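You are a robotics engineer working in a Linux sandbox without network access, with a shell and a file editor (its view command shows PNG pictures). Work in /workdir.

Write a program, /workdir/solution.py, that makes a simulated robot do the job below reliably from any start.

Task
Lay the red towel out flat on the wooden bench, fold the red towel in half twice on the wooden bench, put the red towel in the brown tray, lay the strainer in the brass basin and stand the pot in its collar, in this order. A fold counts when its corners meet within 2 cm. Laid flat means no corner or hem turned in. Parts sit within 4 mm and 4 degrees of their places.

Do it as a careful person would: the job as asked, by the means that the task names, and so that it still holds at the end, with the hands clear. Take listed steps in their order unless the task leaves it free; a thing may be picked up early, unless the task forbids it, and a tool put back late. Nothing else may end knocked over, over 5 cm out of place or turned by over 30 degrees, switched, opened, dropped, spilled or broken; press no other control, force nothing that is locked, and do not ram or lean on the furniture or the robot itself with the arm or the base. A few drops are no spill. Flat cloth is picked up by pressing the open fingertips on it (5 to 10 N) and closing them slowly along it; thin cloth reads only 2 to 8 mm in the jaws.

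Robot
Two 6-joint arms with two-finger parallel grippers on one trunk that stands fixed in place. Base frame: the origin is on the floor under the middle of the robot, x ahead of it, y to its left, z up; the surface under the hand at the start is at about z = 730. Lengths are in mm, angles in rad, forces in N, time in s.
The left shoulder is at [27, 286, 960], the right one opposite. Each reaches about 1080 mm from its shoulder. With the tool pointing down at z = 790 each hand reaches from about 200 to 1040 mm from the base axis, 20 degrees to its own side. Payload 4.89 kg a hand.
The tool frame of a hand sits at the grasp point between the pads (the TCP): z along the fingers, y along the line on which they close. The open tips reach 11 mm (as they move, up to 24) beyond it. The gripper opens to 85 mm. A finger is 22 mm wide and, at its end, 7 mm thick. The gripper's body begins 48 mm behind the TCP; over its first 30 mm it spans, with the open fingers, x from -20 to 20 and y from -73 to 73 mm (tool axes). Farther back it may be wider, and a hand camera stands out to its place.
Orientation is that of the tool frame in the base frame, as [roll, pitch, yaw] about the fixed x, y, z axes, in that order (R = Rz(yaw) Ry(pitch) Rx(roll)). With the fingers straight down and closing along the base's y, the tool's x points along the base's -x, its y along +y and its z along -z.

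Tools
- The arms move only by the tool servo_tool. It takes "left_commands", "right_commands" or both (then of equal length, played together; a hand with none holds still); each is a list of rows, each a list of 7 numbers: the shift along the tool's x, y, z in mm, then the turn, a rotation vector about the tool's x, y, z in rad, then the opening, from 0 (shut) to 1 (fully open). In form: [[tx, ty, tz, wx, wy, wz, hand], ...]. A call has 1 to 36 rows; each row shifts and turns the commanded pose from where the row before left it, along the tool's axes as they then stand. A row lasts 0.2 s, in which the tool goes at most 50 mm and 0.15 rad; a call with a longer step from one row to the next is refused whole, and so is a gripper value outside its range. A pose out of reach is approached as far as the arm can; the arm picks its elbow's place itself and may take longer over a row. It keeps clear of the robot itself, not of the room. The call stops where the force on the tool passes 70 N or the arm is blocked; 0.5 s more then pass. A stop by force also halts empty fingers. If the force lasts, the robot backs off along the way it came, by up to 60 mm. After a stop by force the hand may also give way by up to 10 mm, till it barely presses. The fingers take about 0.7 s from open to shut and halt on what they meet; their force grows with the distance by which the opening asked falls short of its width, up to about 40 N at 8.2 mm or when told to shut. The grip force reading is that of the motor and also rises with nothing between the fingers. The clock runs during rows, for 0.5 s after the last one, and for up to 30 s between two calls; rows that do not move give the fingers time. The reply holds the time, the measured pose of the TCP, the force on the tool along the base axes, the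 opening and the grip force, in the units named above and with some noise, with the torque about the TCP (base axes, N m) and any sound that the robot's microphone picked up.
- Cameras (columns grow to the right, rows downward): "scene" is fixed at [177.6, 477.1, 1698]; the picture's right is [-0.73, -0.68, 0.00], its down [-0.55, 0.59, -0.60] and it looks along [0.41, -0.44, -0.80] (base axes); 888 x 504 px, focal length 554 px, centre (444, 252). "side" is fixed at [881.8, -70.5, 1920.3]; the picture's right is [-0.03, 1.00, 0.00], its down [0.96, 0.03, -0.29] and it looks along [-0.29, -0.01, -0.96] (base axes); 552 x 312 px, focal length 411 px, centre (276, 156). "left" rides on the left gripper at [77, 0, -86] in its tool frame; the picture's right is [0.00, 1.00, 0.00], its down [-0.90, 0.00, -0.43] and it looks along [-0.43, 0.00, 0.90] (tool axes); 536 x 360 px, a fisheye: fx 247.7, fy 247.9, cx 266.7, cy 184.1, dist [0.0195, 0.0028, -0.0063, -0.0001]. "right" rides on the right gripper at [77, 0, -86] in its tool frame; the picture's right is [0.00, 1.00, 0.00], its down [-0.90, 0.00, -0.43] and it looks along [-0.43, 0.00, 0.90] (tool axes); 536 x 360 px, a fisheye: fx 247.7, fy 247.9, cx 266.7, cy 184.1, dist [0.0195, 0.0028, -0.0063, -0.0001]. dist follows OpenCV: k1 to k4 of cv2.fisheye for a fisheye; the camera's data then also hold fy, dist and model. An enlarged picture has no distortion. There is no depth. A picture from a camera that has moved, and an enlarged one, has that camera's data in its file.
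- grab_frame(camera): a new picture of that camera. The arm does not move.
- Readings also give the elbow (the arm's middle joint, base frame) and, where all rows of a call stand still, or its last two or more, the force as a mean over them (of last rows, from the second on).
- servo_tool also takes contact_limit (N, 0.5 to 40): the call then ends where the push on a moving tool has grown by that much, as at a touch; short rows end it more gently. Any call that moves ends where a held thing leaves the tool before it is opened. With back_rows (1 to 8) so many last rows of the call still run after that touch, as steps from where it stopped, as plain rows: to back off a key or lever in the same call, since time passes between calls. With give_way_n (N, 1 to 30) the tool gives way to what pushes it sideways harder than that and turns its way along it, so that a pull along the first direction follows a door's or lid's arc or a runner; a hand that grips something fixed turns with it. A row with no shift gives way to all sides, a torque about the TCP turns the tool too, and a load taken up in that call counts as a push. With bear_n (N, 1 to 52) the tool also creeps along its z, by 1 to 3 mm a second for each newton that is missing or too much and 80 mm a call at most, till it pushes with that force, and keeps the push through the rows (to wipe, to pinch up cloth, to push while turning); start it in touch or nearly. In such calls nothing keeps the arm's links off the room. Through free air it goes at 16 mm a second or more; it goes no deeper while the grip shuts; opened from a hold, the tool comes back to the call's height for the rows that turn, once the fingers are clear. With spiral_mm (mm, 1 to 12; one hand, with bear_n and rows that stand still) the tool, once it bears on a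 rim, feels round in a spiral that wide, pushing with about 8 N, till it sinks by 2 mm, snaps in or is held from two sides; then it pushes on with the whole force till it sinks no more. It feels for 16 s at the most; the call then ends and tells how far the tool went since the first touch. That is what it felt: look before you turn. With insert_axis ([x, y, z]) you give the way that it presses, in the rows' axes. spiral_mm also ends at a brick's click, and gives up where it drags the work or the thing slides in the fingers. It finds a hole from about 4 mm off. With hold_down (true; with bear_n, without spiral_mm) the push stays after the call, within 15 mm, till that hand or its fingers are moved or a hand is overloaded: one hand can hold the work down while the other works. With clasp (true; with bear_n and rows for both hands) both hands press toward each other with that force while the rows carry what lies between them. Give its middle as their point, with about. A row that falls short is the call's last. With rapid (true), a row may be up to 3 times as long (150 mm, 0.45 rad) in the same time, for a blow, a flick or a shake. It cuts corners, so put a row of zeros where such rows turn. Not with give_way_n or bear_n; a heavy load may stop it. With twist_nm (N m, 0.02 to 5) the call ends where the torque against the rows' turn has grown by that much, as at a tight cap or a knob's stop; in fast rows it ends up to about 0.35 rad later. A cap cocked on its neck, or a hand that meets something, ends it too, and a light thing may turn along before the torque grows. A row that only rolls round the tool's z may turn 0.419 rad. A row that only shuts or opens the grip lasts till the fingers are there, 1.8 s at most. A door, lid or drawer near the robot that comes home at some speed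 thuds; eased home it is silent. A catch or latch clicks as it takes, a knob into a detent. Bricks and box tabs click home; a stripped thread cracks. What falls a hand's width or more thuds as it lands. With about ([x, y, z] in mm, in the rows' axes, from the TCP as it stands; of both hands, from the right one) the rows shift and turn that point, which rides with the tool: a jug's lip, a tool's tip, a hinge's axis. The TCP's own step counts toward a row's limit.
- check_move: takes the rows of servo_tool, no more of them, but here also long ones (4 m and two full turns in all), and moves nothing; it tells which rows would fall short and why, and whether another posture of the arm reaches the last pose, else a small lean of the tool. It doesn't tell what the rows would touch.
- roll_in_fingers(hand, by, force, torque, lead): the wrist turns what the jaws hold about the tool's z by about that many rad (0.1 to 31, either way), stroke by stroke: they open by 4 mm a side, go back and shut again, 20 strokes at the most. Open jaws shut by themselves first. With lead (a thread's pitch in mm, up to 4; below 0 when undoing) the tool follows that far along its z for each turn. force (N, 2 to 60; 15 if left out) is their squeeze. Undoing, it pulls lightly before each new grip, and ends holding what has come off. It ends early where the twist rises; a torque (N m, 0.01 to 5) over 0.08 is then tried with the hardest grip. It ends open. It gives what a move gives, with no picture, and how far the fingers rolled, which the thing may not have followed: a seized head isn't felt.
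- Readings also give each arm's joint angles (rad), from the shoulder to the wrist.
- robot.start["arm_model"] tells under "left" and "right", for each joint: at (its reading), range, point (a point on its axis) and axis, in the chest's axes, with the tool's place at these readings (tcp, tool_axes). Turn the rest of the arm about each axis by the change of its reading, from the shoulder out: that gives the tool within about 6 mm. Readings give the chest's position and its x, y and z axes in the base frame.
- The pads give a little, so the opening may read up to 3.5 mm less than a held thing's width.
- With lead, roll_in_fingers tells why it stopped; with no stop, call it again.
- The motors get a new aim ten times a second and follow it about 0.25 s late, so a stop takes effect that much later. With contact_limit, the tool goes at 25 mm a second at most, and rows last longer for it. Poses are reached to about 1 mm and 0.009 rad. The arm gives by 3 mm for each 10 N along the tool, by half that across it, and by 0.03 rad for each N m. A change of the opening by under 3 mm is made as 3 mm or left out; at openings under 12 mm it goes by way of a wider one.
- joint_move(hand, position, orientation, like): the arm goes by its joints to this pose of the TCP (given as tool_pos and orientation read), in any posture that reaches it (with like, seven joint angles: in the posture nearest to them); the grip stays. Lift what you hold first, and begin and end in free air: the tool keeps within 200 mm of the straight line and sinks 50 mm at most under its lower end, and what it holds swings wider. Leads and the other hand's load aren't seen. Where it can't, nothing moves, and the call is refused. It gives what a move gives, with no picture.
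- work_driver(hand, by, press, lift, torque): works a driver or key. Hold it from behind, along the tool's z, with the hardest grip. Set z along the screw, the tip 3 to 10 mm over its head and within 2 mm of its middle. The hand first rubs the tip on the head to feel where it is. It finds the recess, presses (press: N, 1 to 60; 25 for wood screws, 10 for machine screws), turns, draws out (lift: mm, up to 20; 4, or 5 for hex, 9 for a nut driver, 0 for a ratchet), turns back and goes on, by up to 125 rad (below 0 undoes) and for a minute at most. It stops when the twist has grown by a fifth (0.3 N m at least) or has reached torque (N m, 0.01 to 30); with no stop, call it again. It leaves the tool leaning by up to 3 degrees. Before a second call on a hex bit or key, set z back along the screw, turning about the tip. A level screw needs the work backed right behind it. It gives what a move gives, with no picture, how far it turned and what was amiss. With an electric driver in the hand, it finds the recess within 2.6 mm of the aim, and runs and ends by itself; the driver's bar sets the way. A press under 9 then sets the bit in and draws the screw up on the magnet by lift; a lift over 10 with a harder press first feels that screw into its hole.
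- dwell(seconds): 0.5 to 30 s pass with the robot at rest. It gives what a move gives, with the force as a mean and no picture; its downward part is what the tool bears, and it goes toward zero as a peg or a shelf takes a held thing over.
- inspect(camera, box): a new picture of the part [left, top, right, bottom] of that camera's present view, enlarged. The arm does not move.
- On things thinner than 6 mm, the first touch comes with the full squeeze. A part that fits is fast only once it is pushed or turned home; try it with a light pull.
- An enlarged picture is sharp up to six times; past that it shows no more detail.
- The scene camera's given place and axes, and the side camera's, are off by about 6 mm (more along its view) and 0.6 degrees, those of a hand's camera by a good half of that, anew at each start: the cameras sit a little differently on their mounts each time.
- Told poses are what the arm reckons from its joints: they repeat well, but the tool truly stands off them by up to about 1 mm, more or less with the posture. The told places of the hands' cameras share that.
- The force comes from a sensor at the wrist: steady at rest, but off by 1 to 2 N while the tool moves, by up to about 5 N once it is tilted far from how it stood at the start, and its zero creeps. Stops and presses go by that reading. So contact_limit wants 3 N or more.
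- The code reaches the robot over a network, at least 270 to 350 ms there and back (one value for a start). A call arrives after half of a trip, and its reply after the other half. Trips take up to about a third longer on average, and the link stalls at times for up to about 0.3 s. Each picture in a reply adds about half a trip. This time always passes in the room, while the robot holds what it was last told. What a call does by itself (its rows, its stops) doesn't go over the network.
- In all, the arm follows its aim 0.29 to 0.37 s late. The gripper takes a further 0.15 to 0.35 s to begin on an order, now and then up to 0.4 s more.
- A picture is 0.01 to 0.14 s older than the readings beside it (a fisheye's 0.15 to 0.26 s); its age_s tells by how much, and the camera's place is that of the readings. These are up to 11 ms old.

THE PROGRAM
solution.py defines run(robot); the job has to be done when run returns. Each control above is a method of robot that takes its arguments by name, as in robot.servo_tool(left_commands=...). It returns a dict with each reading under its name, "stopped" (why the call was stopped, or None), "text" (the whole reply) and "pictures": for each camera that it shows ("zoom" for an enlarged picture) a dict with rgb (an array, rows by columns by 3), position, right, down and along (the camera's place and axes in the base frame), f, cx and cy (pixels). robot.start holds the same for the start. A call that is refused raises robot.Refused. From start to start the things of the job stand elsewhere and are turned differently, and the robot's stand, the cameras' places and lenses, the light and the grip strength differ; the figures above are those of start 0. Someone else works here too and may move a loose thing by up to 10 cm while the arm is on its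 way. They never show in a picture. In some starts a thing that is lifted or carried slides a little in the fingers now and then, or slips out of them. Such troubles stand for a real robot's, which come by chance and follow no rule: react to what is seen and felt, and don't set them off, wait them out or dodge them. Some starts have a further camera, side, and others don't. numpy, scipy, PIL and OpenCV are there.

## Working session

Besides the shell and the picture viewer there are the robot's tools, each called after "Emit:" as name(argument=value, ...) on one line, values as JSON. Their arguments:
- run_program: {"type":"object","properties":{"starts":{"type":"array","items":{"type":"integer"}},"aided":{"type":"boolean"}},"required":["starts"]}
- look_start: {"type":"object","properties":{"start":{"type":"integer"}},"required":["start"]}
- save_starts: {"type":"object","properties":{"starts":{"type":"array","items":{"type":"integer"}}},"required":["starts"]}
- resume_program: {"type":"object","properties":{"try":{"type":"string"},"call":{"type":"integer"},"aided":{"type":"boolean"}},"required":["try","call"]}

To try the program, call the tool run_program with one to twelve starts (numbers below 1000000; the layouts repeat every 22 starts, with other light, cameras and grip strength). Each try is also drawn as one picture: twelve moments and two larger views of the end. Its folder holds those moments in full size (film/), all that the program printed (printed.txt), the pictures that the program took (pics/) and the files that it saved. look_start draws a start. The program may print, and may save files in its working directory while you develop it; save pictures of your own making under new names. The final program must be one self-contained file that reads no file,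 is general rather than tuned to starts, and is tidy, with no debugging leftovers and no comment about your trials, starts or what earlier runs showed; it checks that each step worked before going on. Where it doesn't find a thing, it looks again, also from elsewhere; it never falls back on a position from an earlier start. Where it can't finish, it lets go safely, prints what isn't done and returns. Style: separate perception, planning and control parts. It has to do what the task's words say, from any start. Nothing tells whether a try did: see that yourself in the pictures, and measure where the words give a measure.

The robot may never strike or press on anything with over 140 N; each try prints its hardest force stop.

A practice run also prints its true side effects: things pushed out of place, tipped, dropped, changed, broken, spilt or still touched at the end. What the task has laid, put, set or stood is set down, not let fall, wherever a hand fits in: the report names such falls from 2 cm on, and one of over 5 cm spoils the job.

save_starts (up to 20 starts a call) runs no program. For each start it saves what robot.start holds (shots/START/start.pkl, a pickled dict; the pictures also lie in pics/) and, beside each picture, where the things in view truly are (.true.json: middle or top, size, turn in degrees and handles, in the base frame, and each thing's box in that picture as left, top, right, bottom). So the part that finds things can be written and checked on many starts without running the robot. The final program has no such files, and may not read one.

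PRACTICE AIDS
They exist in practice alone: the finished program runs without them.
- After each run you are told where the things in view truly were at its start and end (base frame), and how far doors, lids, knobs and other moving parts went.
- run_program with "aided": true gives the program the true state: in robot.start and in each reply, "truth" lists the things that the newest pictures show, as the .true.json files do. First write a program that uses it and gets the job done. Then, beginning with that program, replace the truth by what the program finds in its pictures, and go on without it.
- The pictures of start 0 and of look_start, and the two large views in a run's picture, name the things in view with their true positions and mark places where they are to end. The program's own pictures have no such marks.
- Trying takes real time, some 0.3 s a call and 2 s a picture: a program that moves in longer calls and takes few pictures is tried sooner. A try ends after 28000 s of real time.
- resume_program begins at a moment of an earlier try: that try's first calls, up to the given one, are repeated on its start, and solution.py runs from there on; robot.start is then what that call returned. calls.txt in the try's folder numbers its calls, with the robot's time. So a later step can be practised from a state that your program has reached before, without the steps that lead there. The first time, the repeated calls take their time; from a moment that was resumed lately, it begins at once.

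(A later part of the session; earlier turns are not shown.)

View /workdir/dev/m1.png

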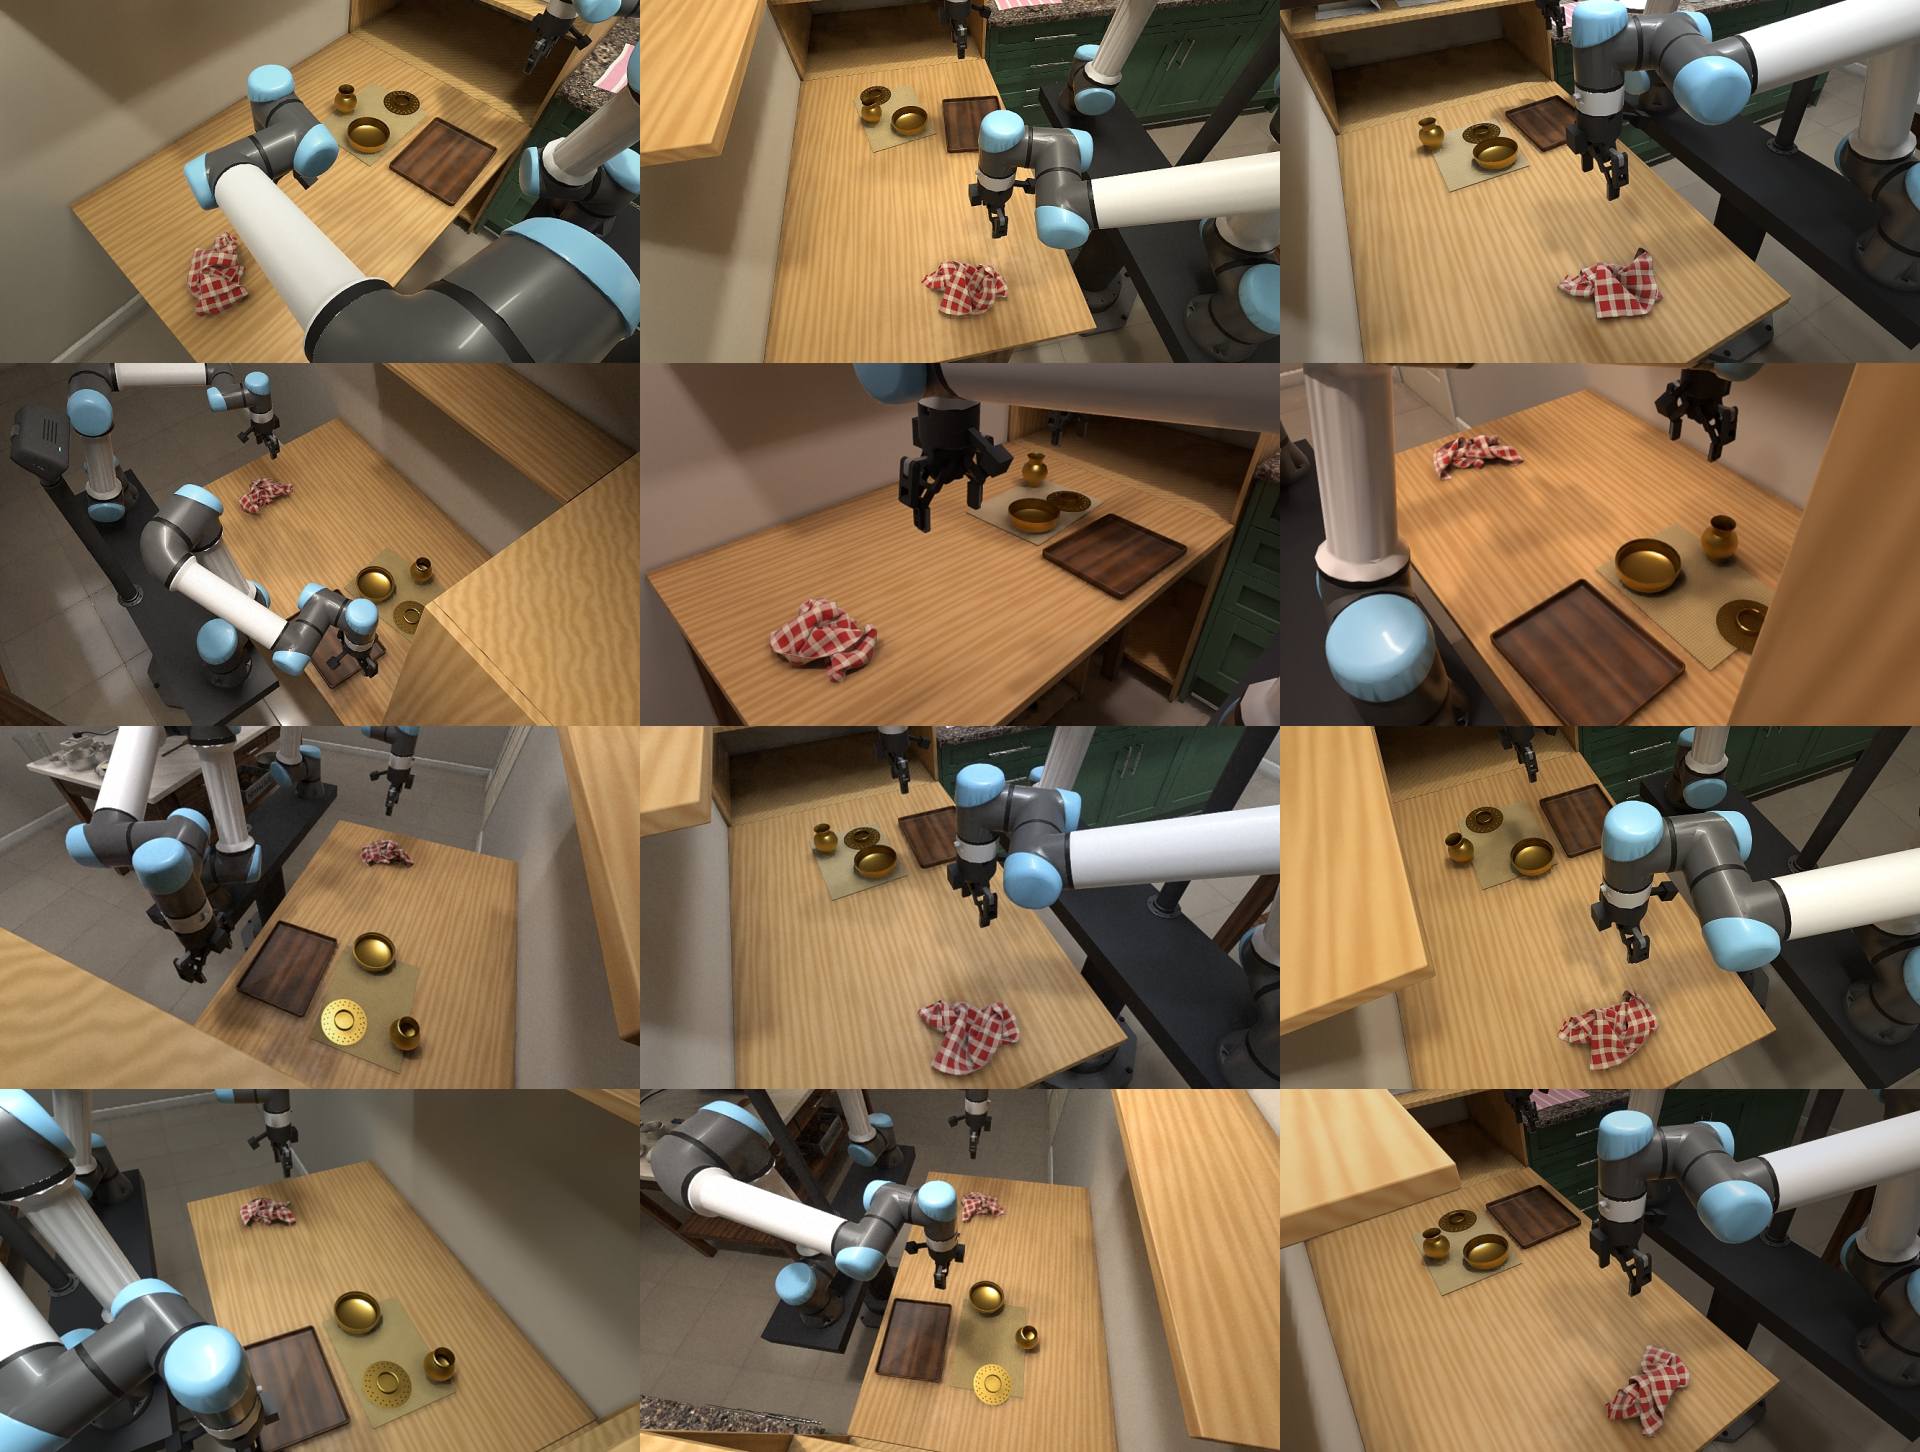

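View /workdir/dev/m2.png

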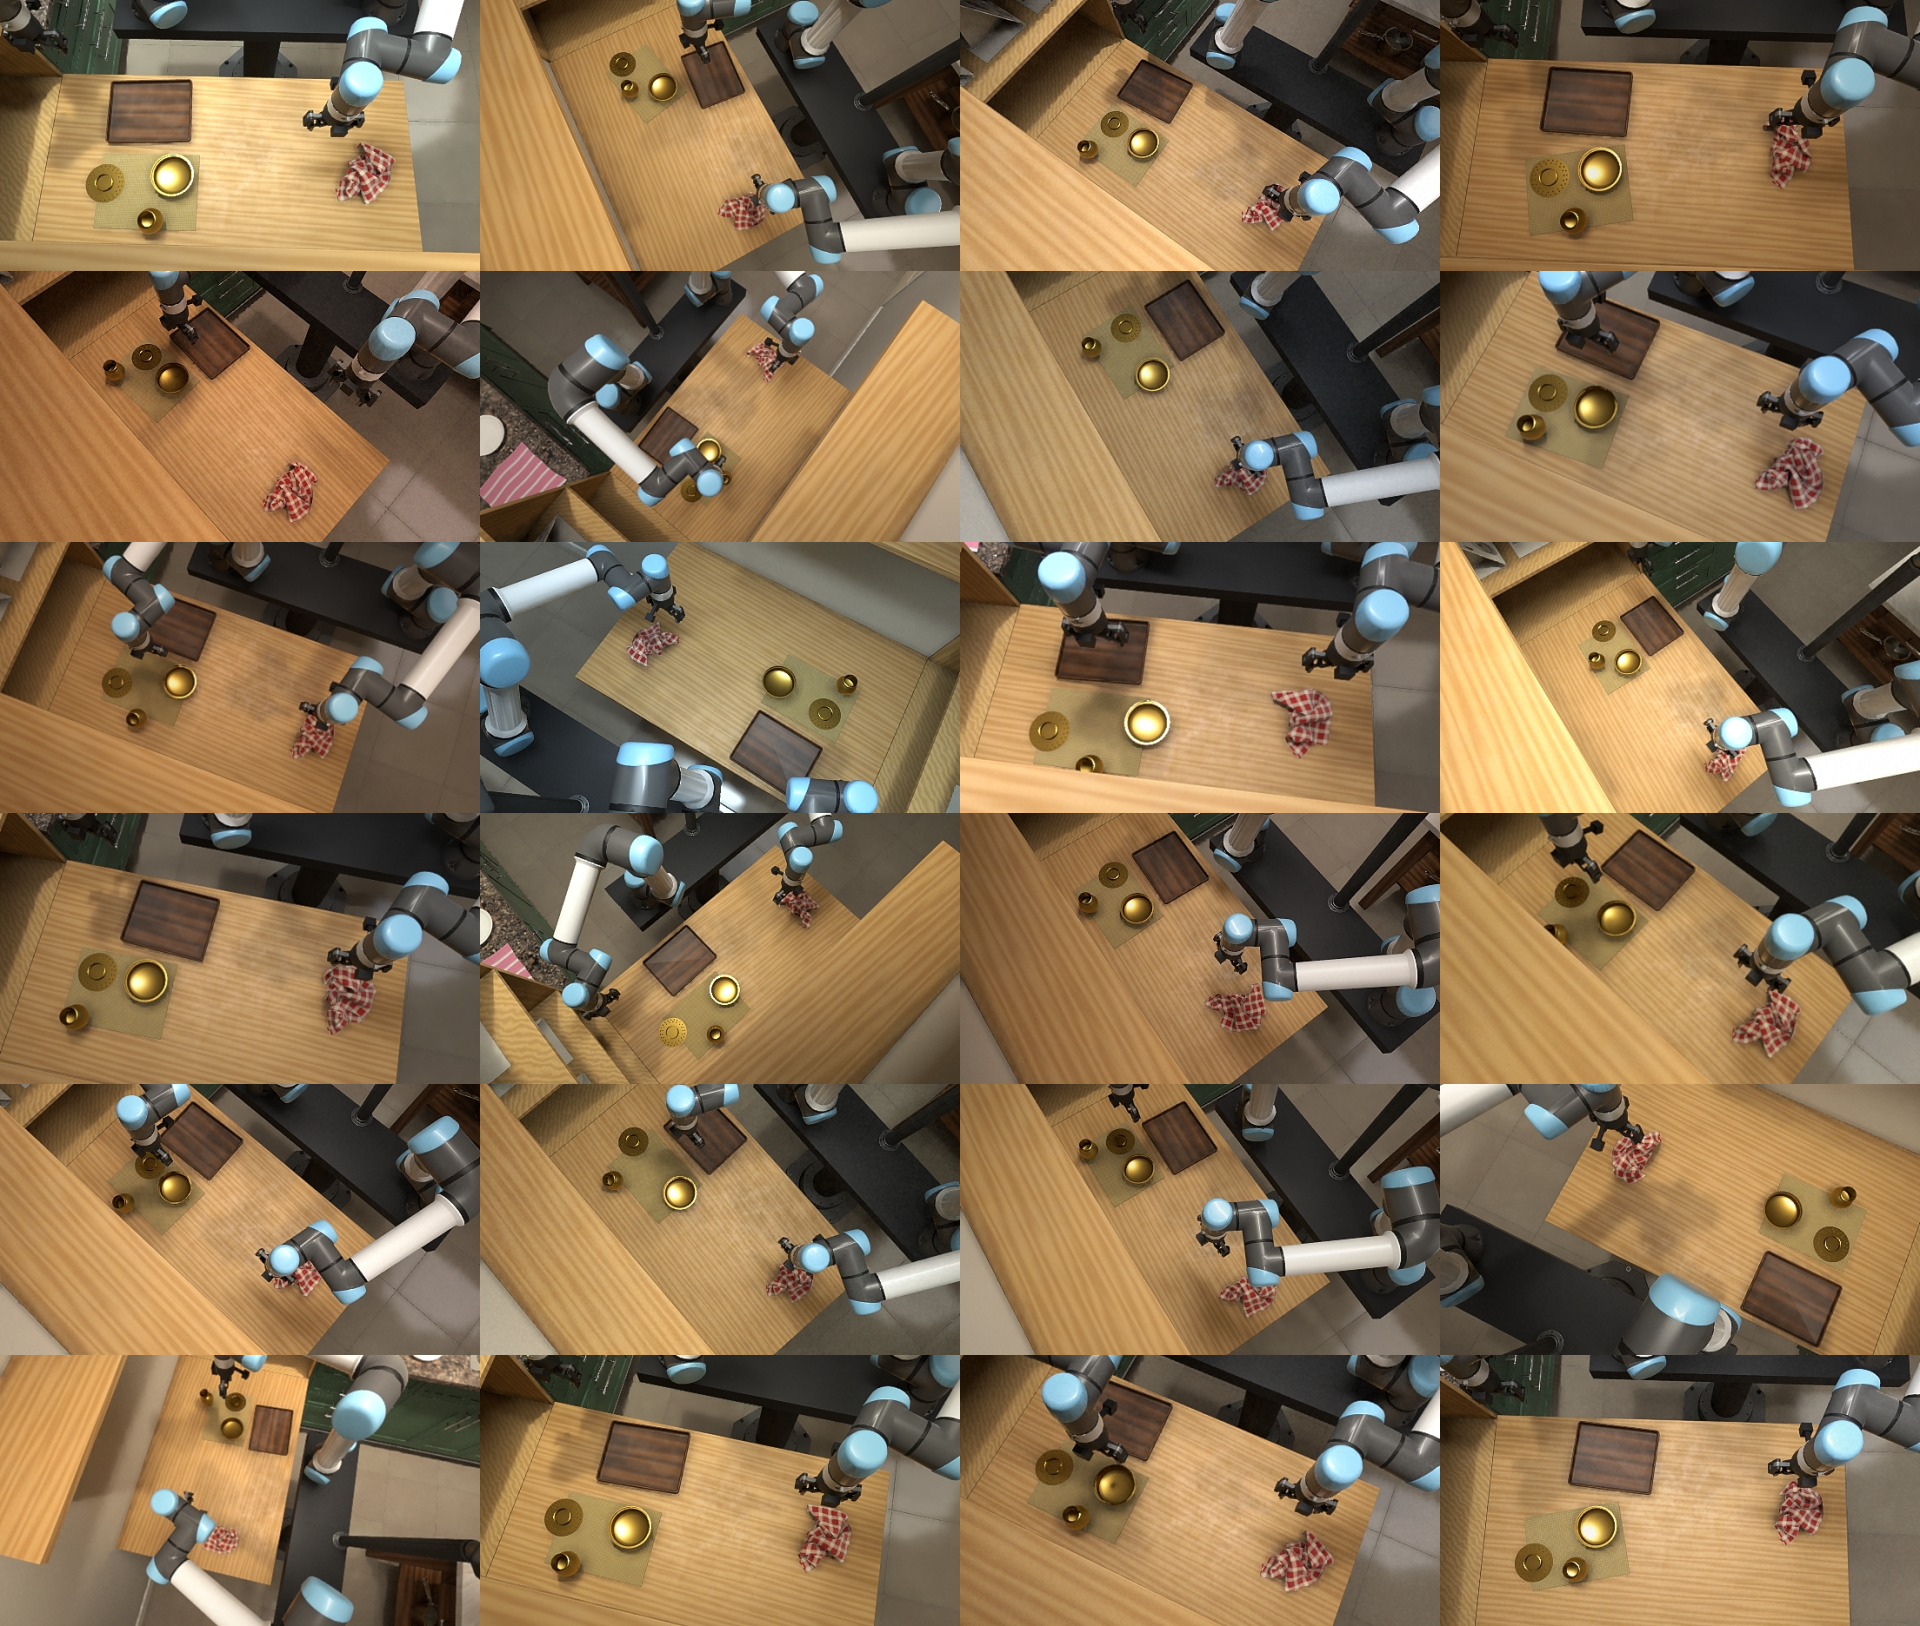

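```bash
cd /workdir && cat > dev/base.py <<'E'
import time, pickle, json
import numpy as np, cv2
from scipy.spatial.transform import Rotation as Rot

def down(yaw=0.0):
    """Tool straight down; yaw 0: tool x along -x, closing along y."""
    return Rot.from_euler('z', yaw).as_matrix() @ np.diag([-1., 1., -1.])

class R:
    def __init__(s, robot):
        s.r = robot; s.last = robot.start; s.grip = {h: min(1, robot.start[h+'_finger_gap']/85) for h in ('left','right')}
        for h in s.grip:
            if s.grip[h] < .12: s.grip[h] = 0
        s.n = 0; s.t0 = time.time(); s.truth = {}
        s.upd(robot.start)
    def upd(s, o):
        if 'left_tool_pos' in o: s.last = o
        for t in o.get('truth', []) or []:
            if isinstance(t, dict): s.truth[t['name']] = t
        return o
    def pose(s, h):
        return np.array(s.last[h+'_tool_pos'], float), Rot.from_euler('xyz', s.last[h+'_orientation']).as_matrix()
    def rows(s, h, p, Rm, g, n):
        p0, R0 = s.pose(h)
        rv = Rot.from_matrix(R0.T @ Rm).as_rotvec()/n
        out = []; Rc = R0
        for i in range(n):
            out.append([*(Rc.T @ (p-p0)/n), *rv, g]); Rc = Rc @ Rot.from_rotvec(rv).as_matrix()
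        return [[float(v) for v in r] for r in out]
    def move(s, step=45, hold=0, **kw):
        goals = {h: kw.pop(h) for h in ('left','right') if h in kw}
        n = 1
        G = {}
        for h, g in goals.items():
            p0, R0 = s.pose(h)
            p = p0 if g[0] is None else np.array(g[0], float); Rm = R0 if len(g) < 2 or g[1] is None else g[1]
            if len(g) > 2: s.grip[h] = g[2]
            G[h] = p, Rm
            n = max(n, int(np.ceil(np.linalg.norm(p-p0)/step)), int(np.ceil(Rot.from_matrix(R0.T@Rm).magnitude()/.14)))
        rows = {h: s.rows(h, *G[h], s.grip[h], n) + [[0,0,0,0,0,0,s.grip[h]]]*hold for h in G}
        return s.play(rows, **kw)
    def play(s, rows, **kw):
        n = len(next(iter(rows.values())))
        for i in range(0, n, 36):
            t = time.time()
            o = s.upd(s.r.servo_tool(**{h+'_commands': r[i:i+36] for h, r in rows.items()}, **kw))
            print(f"[{time.time()-s.t0:.0f}s real {time.time()-t:.1f}] t={o['time']} n={n}", {h: (o[h+'_tool_pos'], o[h+'_wrist_force'], o[h+'_finger_gap'], o[h+'_grip_force']) for h in rows}, o['stopped'], list(o.get('pictures', {})))
            if o['stopped']: break
        return o
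    def pic(s, cam, box=None, tag=''):
        t = time.time()
        o = s.upd(s.r.grab_frame(camera=cam) if box is None else s.r.inspect(camera=cam, box=[int(v) for v in box]))
        p = o['pictures'][cam if box is None else 'zoom']
        s.n += 1
        pickle.dump(dict(p, truth=o.get('truth'), state={k: v for k, v in s.last.items() if k not in ('pictures','truth')}), open(f'p{s.n:03d}_{cam}_{tag}.pkl', 'wb'))
        print(f"pic {s.n} {cam} {tag} {p['rgb'].shape} real {time.time()-t:.1f} t={o.get('time')}")
        return p

def project(p, X):
    d = np.asarray(X, float) - p['position']
    x, y, z = d @ p['right'], d @ p['down'], d @ p['along']
    if p.get('model') == 'fisheye':
        r = np.hypot(x, y) + 1e-9; th = np.arctan2(r, z); k = p['dist']
        td = th*(1+k[0]*th**2+k[1]*th**4+k[2]*th**6+k[3]*th**8)
        return np.stack([p['cx']+p['f']*td*x/r, p['cy']+p['fy']*td*y/r], -1)
    return np.stack([p['cx']+p['f']*x/z, p['cy']+p.get('fy', p['f'])*y/z], -1)

def boxaround(p, X, r):
    X = np.array(X, float)
    uv = project(p, X + np.array([[a,b,0] for a in (-r,r) for b in (-r,r)]))
    h, w = p['rgb'].shape[:2]
    return [max(0,uv[:,0].min()), max(0,uv[:,1].min()), min(w,uv[:,0].max()), min(h,uv[:,1].max())]
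E
cat > dev/e1.py <<'E'
def run(robot):
    r = R(robot)
    print([a for a in dir(robot) if not a.startswith('_')])
    print(robot.start.get('truth'))
    T = r.truth
    tw = np.array(T['red towel']['centre']); st = np.array(T['brass strainer']['centre']); ba = np.array(T['brass basin']['centre']); po = np.array(T['brass water pot']['centre'])
    tilt = down() @ Rot.from_euler('y', 0.444).as_matrix()
    c = (st+ba+po)/3
    o = r.move(left=([tw[0]-10, tw[1], 950], tilt), right=([c[0]-30, c[1], 1000], tilt))
    print(o['text']); print({k: v for k, v in o.items() if k not in ('pictures','text')})
    p = r.pic('left'); print({k: v for k, v in p.items() if k != 'rgb'})
    z = r.pic('left', boxaround(p, tw, 130), 'towel'); print({k: v for k, v in z.items() if k != 'rgb'})
    p = r.pic('right')
    for n, X in (('st', st), ('ba', ba), ('po', po)):
        r.pic('right', boxaround(p, X, 80), n)
    p = r.pic('scene')
    for n, X in (('st', st), ('ba', ba), ('po', po)):
        r.pic('scene', boxaround(p, X, 70), n)
    print(r.truth['red towel'])
    cs = np.array(r.truth['red towel']['own_corners'])
    k = cs[0]
    r.move(left=([k[0], k[1]+8, 790], down(), .45))
    o = r.move(left=([k[0], k[1]+8, 735], down()), step=5, contact_limit=6); print(o['text'])
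    o = r.play({'left': [[0,0,0,0,0,0,float(g)] for g in np.linspace(.45, 0, 8)]}, bear_n=7); print(o['text'])
    r.grip['left'] = 0
    o = r.move(left=([k[0], k[1]+8, 850], down())); 
    r.pic('left')
    o = r.move(left=([600, 150, 1300], down())); print(o['text'])
    r.pic('left'); r.pic('scene'); r.pic('side'); print(r.truth['red towel'])
E
cat dev/base.py dev/e1.py > solution.py
```

```text
(no output)
```

Emit:
run_program(starts=[0], aided=true)

```text
start 0: the program ran to its end; ended at 25 s after 20 calls; force stops 0; side effects: none; picture: runs/003_start0/film.png
truly, at the start (base frame, mm): red towel middle [654.0, 333.0, 752.0], its own corners [[706.0, 233.0, 731.0], [629.0, 354.0, 731.0], [566.0, 313.0, 731.0], [742.0, 354.0, 731.0]], 20% lying open; wooden bench top [728.0, -120.0, 730.0], turned 90.0 degrees; towel tray top [451.0, -402.0, 735.0], turned -88.0 degrees; brass basin middle [680.0, -301.0, 755.0], turned -90.0 degrees; brass strainer middle [707.0, -528.0, 744.0], turned 36.0 degrees; brass water pot middle [827.0, -356.0, 783.0], turned 158.0 degrees; brown tray middle [451.0, -402.0, 741.0], turned -88.0 degrees; camera rig leaflet middle [467.0, -1044.0, 1213.0], turned -90.0 degrees
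truly, at the end (base frame, mm): red towel middle [655.0, 331.0, 750.0], its own corners [[709.0, 228.0, 731.0], [629.0, 354.0, 731.0], [566.0, 313.0, 731.0], [742.0, 354.0, 731.0]], 21% lying open; wooden bench top [728.0, -120.0, 730.0], turned 90.0 degrees; towel tray top [451.0, -402.0, 735.0], turned -88.0 degrees; brass basin middle [680.0, -301.0, 755.0], turned -90.0 degrees; brass strainer middle [707.0, -528.0, 744.0], turned 36.0 degrees; brass water pot middle [827.0, -356.0, 783.0], turned 158.0 degrees; reed mat middle [728.0, -385.0, 732.0], turned -90.0 degrees; brown tray middle [451.0, -402.0, 741.0], turned -88.0 degrees
sked; the commanded pose now lies on the row's line, as far along as the tool got
[29s real 8.6] t=18.4 n=8 {'left': ([707.1, 241.9, 756.2], [-0.5, 1.6, 6.0], 0.0, 32.7)} None []
time: 18.4
left_tool_pos: [707.1, 241.9, 756.2]
left_orientation: [-3.141, 0.005, 3.138]
left_wrist_force: [-0.5, 1.6, 6.0]
left_mean force: [-0.37, 1.46, 6.62]
left_ft_torque: [-0.04, -0.05, 0.0]
left_finger_gap: 0.0
left_grip_force: 32.7
left_joint angles: [0.068, 0.726, 0.0, 1.641, 2.372, 1.571, 0.065]
left_elbow: [340.9, 394.0, 1277.9]
right_tool_pos: [707.4, -396.3, 1000.3]
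right_orientation: [-3.14, -0.447, -3.138]
right_wrist_force: [0.1, -0.7, -0.8]
right_mean force: [0.4, -0.79, -0.83]
right_ft_torque: [0.09, 0.04, -0.07]
right_finger_gap: 85.1
right_grip_force: 0.1
right_joint angles: [-0.147, 0.658, 0.0, 1.004, 1.218, 1.637, -0.136]
right_elbow: [317.9, -451.1, 1296.2]
left joints allow a turn about the tool's z of: [3.142, -2.967]
chest position: [-0.0, -0.0, 960.1]
chest axes: [[1.0, 0.0, 0.0002], [0.0, 1.0, 0.0], [-0.0002, 0.0, 1.0]]
[31s real 2.2] t=20.0 n=3 {'left': ([705.6, 240.9, 846.6], [0.0, 0.1, -0.5], 0.0, 32.1)} None []
pic 11 left  (360, 536, 3) real 1.4 t=None
[35s real 2.5] t=23.6 n=11 {'left': ([598.5, 150.2, 1299.8], [0.5, 0.1, -0.2], 0.0, 32.3)} None []
time: 23.6
left_tool_pos: [598.5, 150.2, 1299.8]
left_orientation: [3.142, 0.005, 3.14]
left_wrist_force: [0.5, 0.1, -0.2]
left_ft_torque: [0.01, 0.06, 0.0]
left_finger_gap: 0.0
left_grip_force: 32.3
left_joint angles: [0.241, 0.328, 0.0, 0.768, 1.101, 1.573, 0.239]
left_elbow: [191.0, 381.1, 1361.9]
right_tool_pos: [707.6, -396.2, 1000.1]
right_orientation: [-3.14, -0.447, -3.138]
right_wrist_force: [1.1, -0.3, -1.1]
right_ft_torque: [0.03, 0.17, -0.03]
right_finger_gap: 85.1
right_grip_force: 0.1
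right_joint angles: [-0.147, 0.658, 0.0, 1.004, 1.218, 1.637, -0.136]
right_elbow: [317.9, -451.1, 1296.2]
left joints allow a turn about the tool's z of: [3.142, -2.793]
chest position: [0.2, -0.1, 960.1]
chest axes: [[1.0, 0.0, -0.0001], [0.0, 1.0, 0.0001], [0.0001, -0.0001, 1.0]]
pic 12 left  (360, 536, 3) real 1.2 t=None
pic 13 scene  (504, 888, 3) real 1.2 t=None
pic 14 side  (312, 552, 3) real 0.7 t=None
{'name': 'red towel', 'centre': [655.0, 331.0, 750.0], 'corners': [[552.0, 318.0, 754.0], [749.0, 235.0, 735.0], [758.0, 330.0, 743.0], [605.0, 432.0, 740.0]], 'top_z': 790.0, 'own_corners': [[709.0, 228.0, 731.0], [629.0, 354.0, 731.0], [566.0, 313.0, 731.0], [742.0, 354.0, 731.0]], 'lies_open': 0.21}
```

```bash
cd /workdir; ls
```

```text
dev
pics
runs
shots
solution.py
start0
```

```bash
cd /workdir/runs/003_start0; ls . pics film; cat calls.txt | cut -c1-200; head -c 9000 printed.txt | cut -c1-900
```

```text
.:
calls.txt
film
film.png
p001_left_.pkl
p002_left_towel.pkl
p003_right_.pkl
p004_right_st.pkl
p005_right_ba.pkl
p006_right_po.pkl
p007_scene_.pkl
p008_scene_st.pkl
p009_scene_ba.pkl
p010_scene_po.pkl
p011_left_.pkl
p012_left_.pkl
p013_scene_.pkl
p014_side_.pkl
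pics
printed.txt
solution.py

film:
00_0s.png
01_5s.png
02_5s.png
03_7s.png
04_7s.png
05_14s.png
06_14s.png
07_20s.png
08_20s.png
09_24s.png
10_24s.png
11_25s.png

pics:
000_left.json
000_left.png
000_right.json
000_right.png
000_scene.json
000_scene.png
000_side.json
000_side.png
002_left.json
002_left.png
003_zoom.json
003_zoom.png
004_right.json
004_right.png
006_zoom.json
006_zoom.png
007_zoom.json
007_zoom.png
008_zoom.json
008_zoom.png
009_scene.json
009_scene.png
010_zoom.json
010_zoom.png
011_zoom.json
011_zoom.png
012_zoom.json
012_zoom.png
019_left.json
019_left.png
021_left.json
021_left.png
022_scene.json
022_scene.png
023_side.json
023_side.png
1 3.8 s servo_tool
2 4.1 s grab_frame
3 4.6 s inspect
4 5.1 s grab_frame
5 5.5 s inspect
6 6.0 s inspect
7 6.5 s inspect
8 7.0 s grab_frame
9 7.5 s inspect
10 8.0 s inspect
11 8.5 s inspect
12 11.5 s servo_tool
13 14.2 s servo_tool
14 18.4 s servo_tool
15 20.0 s servo_tool
16 20.3 s grab_frame
17 23.6 s servo_tool
18 23.9 s grab_frame
19 24.4 s grab_frame
20 24.9 s grab_frame
['Refused', 'start']
[{'name': 'red towel', 'centre': [654.0, 333.0, 752.0], 'corners': [[553.0, 317.0, 754.0], [745.0, 241.0, 733.0], [745.0, 355.0, 737.0], [605.0, 432.0, 740.0]], 'top_z': 793.0, 'own_corners': [[706.0, 233.0, 731.0], [629.0, 354.0, 731.0], [566.0, 313.0, 731.0], [742.0, 354.0, 731.0]], 'lies_open': 0.2}, {'name': 'wooden bench', 'top': [728.0, -120.0, 730.0], 'size': [1220.0, 820.0], 'yaw': 90.0}, {'name': 'towel tray', 'top': [451.0, -402.0, 735.0], 'size': [280.0, 220.0], 'yaw': -88.0}, {'name': 'brass basin', 'centre': [680.0, -301.0, 755.0], 'size': [139.0, 139.0, 40.0], 'yaw': -90.0, 'tilt': 0, 'foot_top_z': [735.0, 775.0]}, {'name': 'brass strainer', 'centre': [707.0, -528.0, 744.0], 'size': [130.0, 130.0, 18.0], 'yaw':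 36.0, 'tilt': 0, 'foot_top_z': [735.0, 753.0]}, {'name': 'brass water pot', 'centre': [827.0, -356.0, 783.0], 'size': [80.0, 80.0, 96.0], 'yaw': 158.0, 'tilt': 0, 'f
[2s real 1.9] t=3.8 n=10 {'left': ([643.8, 331.6, 950.7], [1.7, -1.7, -1.1], 85.1, 0.1), 'right': ([707.2, -396.3, 1000.5], [0.5, -0.9, -0.8], 85.1, 0.0)} None []
time: 3.8
left_tool_pos: [643.8, 331.6, 950.7]
left_orientation: [-3.14, -0.443, 3.142]
left_wrist_force: [1.7, -1.7, -1.1]
left_ft_torque: [0.24, 0.23, -0.14]
left_finger_gap: 85.1
left_grip_force: 0.1
left_joint angles: [-0.066, 0.531, 0.0, 1.337, 1.424, 1.599, -0.061]
left_elbow: [275.0, 427.0, 1326.0]
right_tool_pos: [707.2, -396.3, 1000.5]
right_orientation: [-3.14, -0.447, -3.138]
right_wrist_force: [0.5, -0.9, -0.8]
right_ft_torque: [0.11, 0.06, -0.08]
right_finger_gap: 85.1
right_grip_force: 0.0
right_joint angles: [-0.147, 0.656, 0.0, 1.005, 1.218, 1.637, -0.136]
right_elbow: [318.1, -450.8, 1297.2]
left joints allow a turn about the tool's z of: [2.967, -2.967]
right joints allow a turn about the tool's z of: [3.142, -2.793]
chest position: [0.1, -0.0, 960.1]
chest axes: [[1.0, 0.0, 0.0], [0.0, 1.0, 0.0], [0.0, 0.0, 1.0]]
{'stopped': None, 'time': 3.8, 'left_tool_pos': [643.8, 331.6, 950.7], 'left_orientation': [-3.14, -0.443, 3.142], 'left_wrist_force': [1.7, -1.7, -1.1], 'left_ft_torque': [0.24, 0.23, -0.14], 'left_finger_gap': 85.1, 'left_grip_force': 0.1, 'left_joint angles': [-0.066, 0.531, 0.0, 1.337, 1.424, 1.599, -0.061], 'left_elbow': [275.0, 427.0, 1326.0], 'right_tool_pos': [707.2, -396.3, 1000.5], 'right_orientation': [-3.14, -0.447, -3.138], 'right_wrist_force': [0.5, -0.9, -0.8], 'right_ft_torque': [0.11, 0.06, -0.08], 'right_finger_gap': 85.1, 'right_grip_force': 0.0, 'right_joint angles': [-0.147, 0.656, 0.0, 1.005, 1.218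, 1.637, -0.136], 'right_elbow': [318.1, -450.8, 1297.2], "left joints allow a turn about the tool's z of": [2.967, -2.967], "right joints allow a turn about the tool's z of": [3.142, -2.793], 'chest position': [0.1, -0.0, 960.1], 'chest axes': [[1.0, 0.0, 0.0], [0.0, 1.0,
pic 1 left  (360, 536, 3) real 1.6 t=None
{'position': array([ 611.8,  331.1, 1061.3]), 'right': array([-0.   ,  1.   , -0.001]), 'down': array([ 1.e+00,  0.e+00, -4.e-04]), 'along': array([-4.e-04, -1.e-03, -1.e+00]), 'f': 247.7, 'cx': 266.7, 'cy': 184.1, 'fy': 247.9, 'dist': array([ 0.0195,  0.0028, -0.0063, -0.0001]), 'model': 'fisheye', 'age_s': 0.231}
pic 2 left towel (536, 536, 3) real 1.0 t=None
{'position': array([ 611.8,  331.2, 1061.2]), 'right': array([-0.   ,  1.   , -0.001]), 'down': array([ 1.e+00,  0.e+00, -3.e-04]), 'along': array([-3.e-04, -1.e-03, -1.e+00]), 'f': 601.7, 'cx': 265.3, 'cy': 186.4, 'age_s': 0.223}
pic 3 right  (360, 536, 3) real 1.0 t=None
pic 4 right st (536, 536, 3) real 1.1 t=None
pic 5 right ba (536, 536, 3) real 1.0 t=None
pic 6 right po (536, 536, 3) real 0.9 t=None
pic 7 scene  (504, 888, 3) real 1.1 t=None
pic 8 scene st (504, 888, 3) real 0.9 t=None
pic 9 scene ba (504, 888, 3) real 1.0 t=None
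pic 10 scene po (504, 888, 3) real 0.9 t=None
{'name': 'red towel', 'centre': [654.0, 333.0, 752.0], 'corners': [[553.0, 317.0, 754.0], [745.0, 241.0, 733.0], [745.0, 355.0, 737.0], [605.0, 432.0, 740.0]], 'top_z': 793.0, 'own_corners': [[706.0, 233.0, 731.0], [629.0, 354.0, 731.0], [566.0, 313.0, 731.0], [742.0, 354.0, 731.0]], 'lies_open': 0.2}
[15s real 3.0] t=11.5 n=5 {'left': ([706.1, 242.2, 789.2], [0.4, 0.4, -0.1], 38.1, 0.1)} None []
[20s real 4.6] t=14.2 n=11 {'left': ([706.6, 241.9, 755.7], [-0.2, -0.5, 1.7], 38.1, 0.1)} stopped in row 9 (left hand): the force on the tool changed by as much as was asked; the commanded pose now lies on the row's line, as far along as the tool got []
time: 14.2
left_tool_pos: [706.6, 241.9, 755.7]
left_orientation: [3.138, 0.002, -3.141]
left_wrist_force: [-0.2, -0.5, 1.7]
left_ft_torque: [0.13, -0.04, 0.01]
left_finger_gap: 38.1
left_grip_force: 0.1
left_joint angles: [0.07, 0.728, 0.0, 1.637, 2.367, 1.574, 0.07]
left_elbow: [342.0, 393.9, 1277.0]
right_tool_pos: [707.5, -396.3, 1000.2]
right_orientation: [-3.14, -0.447, -3.138]
right_wrist_force: [0.3, -1.0, -0.7]
right_ft_torque: [0.13, 0.04, -0.08]
right_finger_gap: 85.1
right_grip_force: 0.0
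right_joint angles: [-0.147, 0.658, 0.0, 1.004, 1.218, 1.637, -0.136]
right_elbow: [317.9, -451.1, 1296.2]
left joints allow a turn about the tool's z of: [3.142, -2.967]
chest position: [-0.0, -0.0, 960.1]
chest axes: [[1.0, 0.0, 0.0001], [0.0, 1.0, 0.0], [-0.0001, 0.0, 1.0]]
stopped in row 9 (left hand): the force on the tool changed by as much as was asked; the commanded pose now lies on the row's line, as far along as the tool got
[29s real 8.6] t=18.4 n=8 {'left': ([707.1, 241.9, 756.2], [-0.5, 1.6, 6.0], 0.0, 32.7)} None []
time: 18.4
left_tool_pos: [707.1, 241.9, 756.2]
left_orientation: [-3.141, 0.005, 3.138]
left_wrist_force: [-0.5, 1.6, 6.0]
left_mean force: [-0.37, 1.46, 6.62]
left_ft_torque: [-0.04, -0.05, 0.0]
left_finger_gap: 0.0
left_grip_force: 32.7
left_joint angles: [0.068, 0.726, 0.0, 1.641, 2.372, 1.571, 0.065]
left_elbow: [340.9, 394.0, 1277.9]
right_tool_pos: [707.4, -396.3, 1000.3]
right_orientation: [-3.14, -0.447, -3.138]
right_wrist_force: [0.1, -0.7, -0.8]
right_mean force: [0.4, -0.79, -0.83]
right_ft_torque: [0.09, 0.04, -0.07]
right_finger_gap: 85.1
right_grip_force: 0.1
right_joint angles: [-0.147, 0.658, 0.0, 1.004, 1.218, 1.637, -0.136]
right_elbow: [317.9, -451.1, 1296.2]
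left joints allow a turn about the tool's z of: [3.142, -2.967]
chest position: [-0.0, -0.0, 960.1]
chest axes: [[1.0, 0.0, 0.0002], [0.0, 1.0, 0.0], [-0.0002, 0.0, 1.0]]
[31s real 2.2] t=20.0 n=3 {'left': ([705.6, 240.9, 846.6], [0.0, 0.1, -0.5], 0.0, 32.1)} None []
pic 11 left  (360, 536, 3) real 1.4 t=None
[35s real 2.5] t=23.6 n=11 {'left': ([598.5, 150.2, 1299.8], [0.5, 0.1, -0.2], 0.0, 32.3)} None []
time: 23.6
left_tool_pos: [598.5, 150.2, 1299.8]
left_orientation: [3.142, 0.005, 3.14]
left_wrist_force: [0.5, 0.1, -0.2]
left_ft_torque: [0.01, 0.06, 0.0]
left_finger_gap: 0.0
left_grip_force: 32.3
left_joint angles: [0.241, 0.328, 0.0, 0.768, 1.101, 1.573, 0.239]
left_elbow: [191.0, 381.1, 1361.9]
right_tool_pos: [707.6, -396.2, 1000.1]
right_orientation: [-3.14, -0.447, -3.138]
right_wrist_force: [1.1, -0.3, -1.1]
right_ft_torque: [0.03, 0.17, -0.03]
right_finger_gap: 85.1
right_grip_force: 0.1
right_joint angles: [-0.147, 0.658, 0.0, 1.004, 1.218, 1.637, -0.136]
right_elbow: [317.9, -451.1, 1296.2]
left joints allow a turn about the tool's z of: [3.142, -2.793]
chest position: [0.2, -0.1, 960.1]
chest axes: [[1.0, 0.0, -0.0001], [0.0, 1.0, 0.0001], [0.0001, -0.0001, 1.0]]
pic 12 left  (360, 
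```

View /workdir/runs/003_start0/film.png

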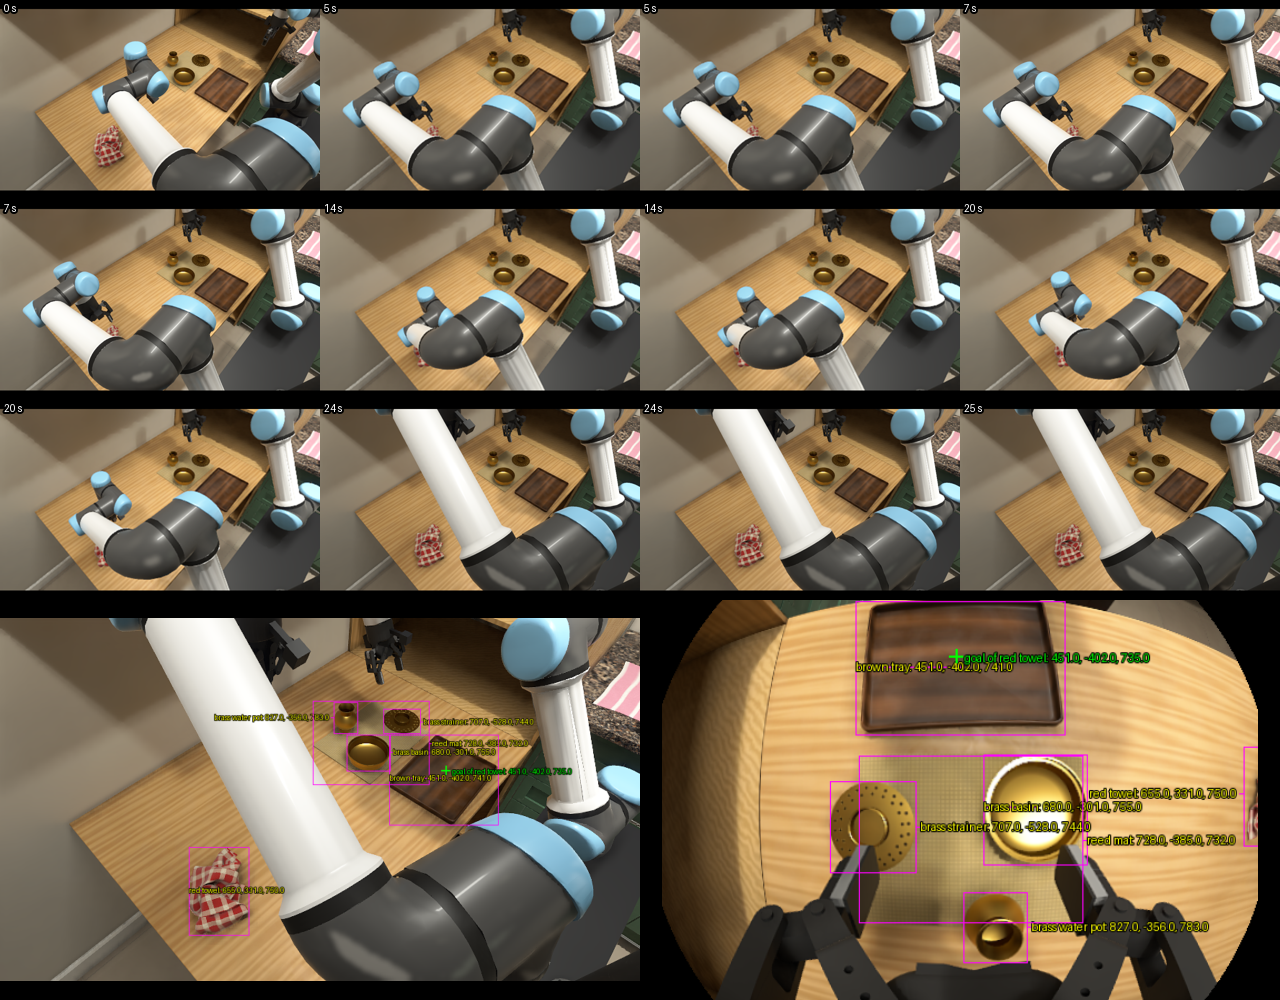

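```bash
cd /workdir && cat > dev/mont.py <<'E'
import sys,cv2,numpy as np,pickle,os
def load(f):
    if f.endswith('.pkl'): return pickle.load(open(f,'rb'))['rgb'][...,::-1].copy()
    return cv2.imread(f)
def mont(ims,nc,w,h=None,labels=None):
    h=h or int(w*ims[0].shape[0]/ims[0].shape[1]); out=[]
    for k,i in enumerate(ims):
        if i.ndim==2: i=cv2.cvtColor(i,cv2.COLOR_GRAY2BGR)
        s=min(w/i.shape[1],h/i.shape[0]); j=cv2.resize(i,(int(i.shape[1]*s),int(i.shape[0]*s)),interpolation=cv2.INTER_AREA if s<1 else cv2.INTER_CUBIC)
        c=np.zeros((h,w,3),np.uint8); c[:j.shape[0],:j.shape[1]]=j
        if labels: cv2.putText(c,labels[k],(3,14),0,.45,(0,0,0),3); cv2.putText(c,labels[k],(3,14),0,.45,(255,255,0),1)
        out.append(c)
    while len(out)%nc: out.append(out[0]*0)
    return np.vstack([np.hstack(out[i:i+nc]) for i in range(0,len(out),nc)])
if __name__=='__main__':
    nc=int(sys.argv[1]); wh=[int(v) for v in sys.argv[2].split('x')]; fs=sys.argv[3:]
    cv2.imwrite('/workdir/dev/m.png',mont([load(f) for f in fs],nc,*wh,**({'h':None} if len(wh)==1 else {}),labels=[os.path.basename(f)[:-4] for f in fs]))
E
cd runs/003_start0; python3 ../../dev/mont.py 4 480x480 p002* p004* p005* p006* p008* p009* p010* p011*
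```

```text
(no output)
```

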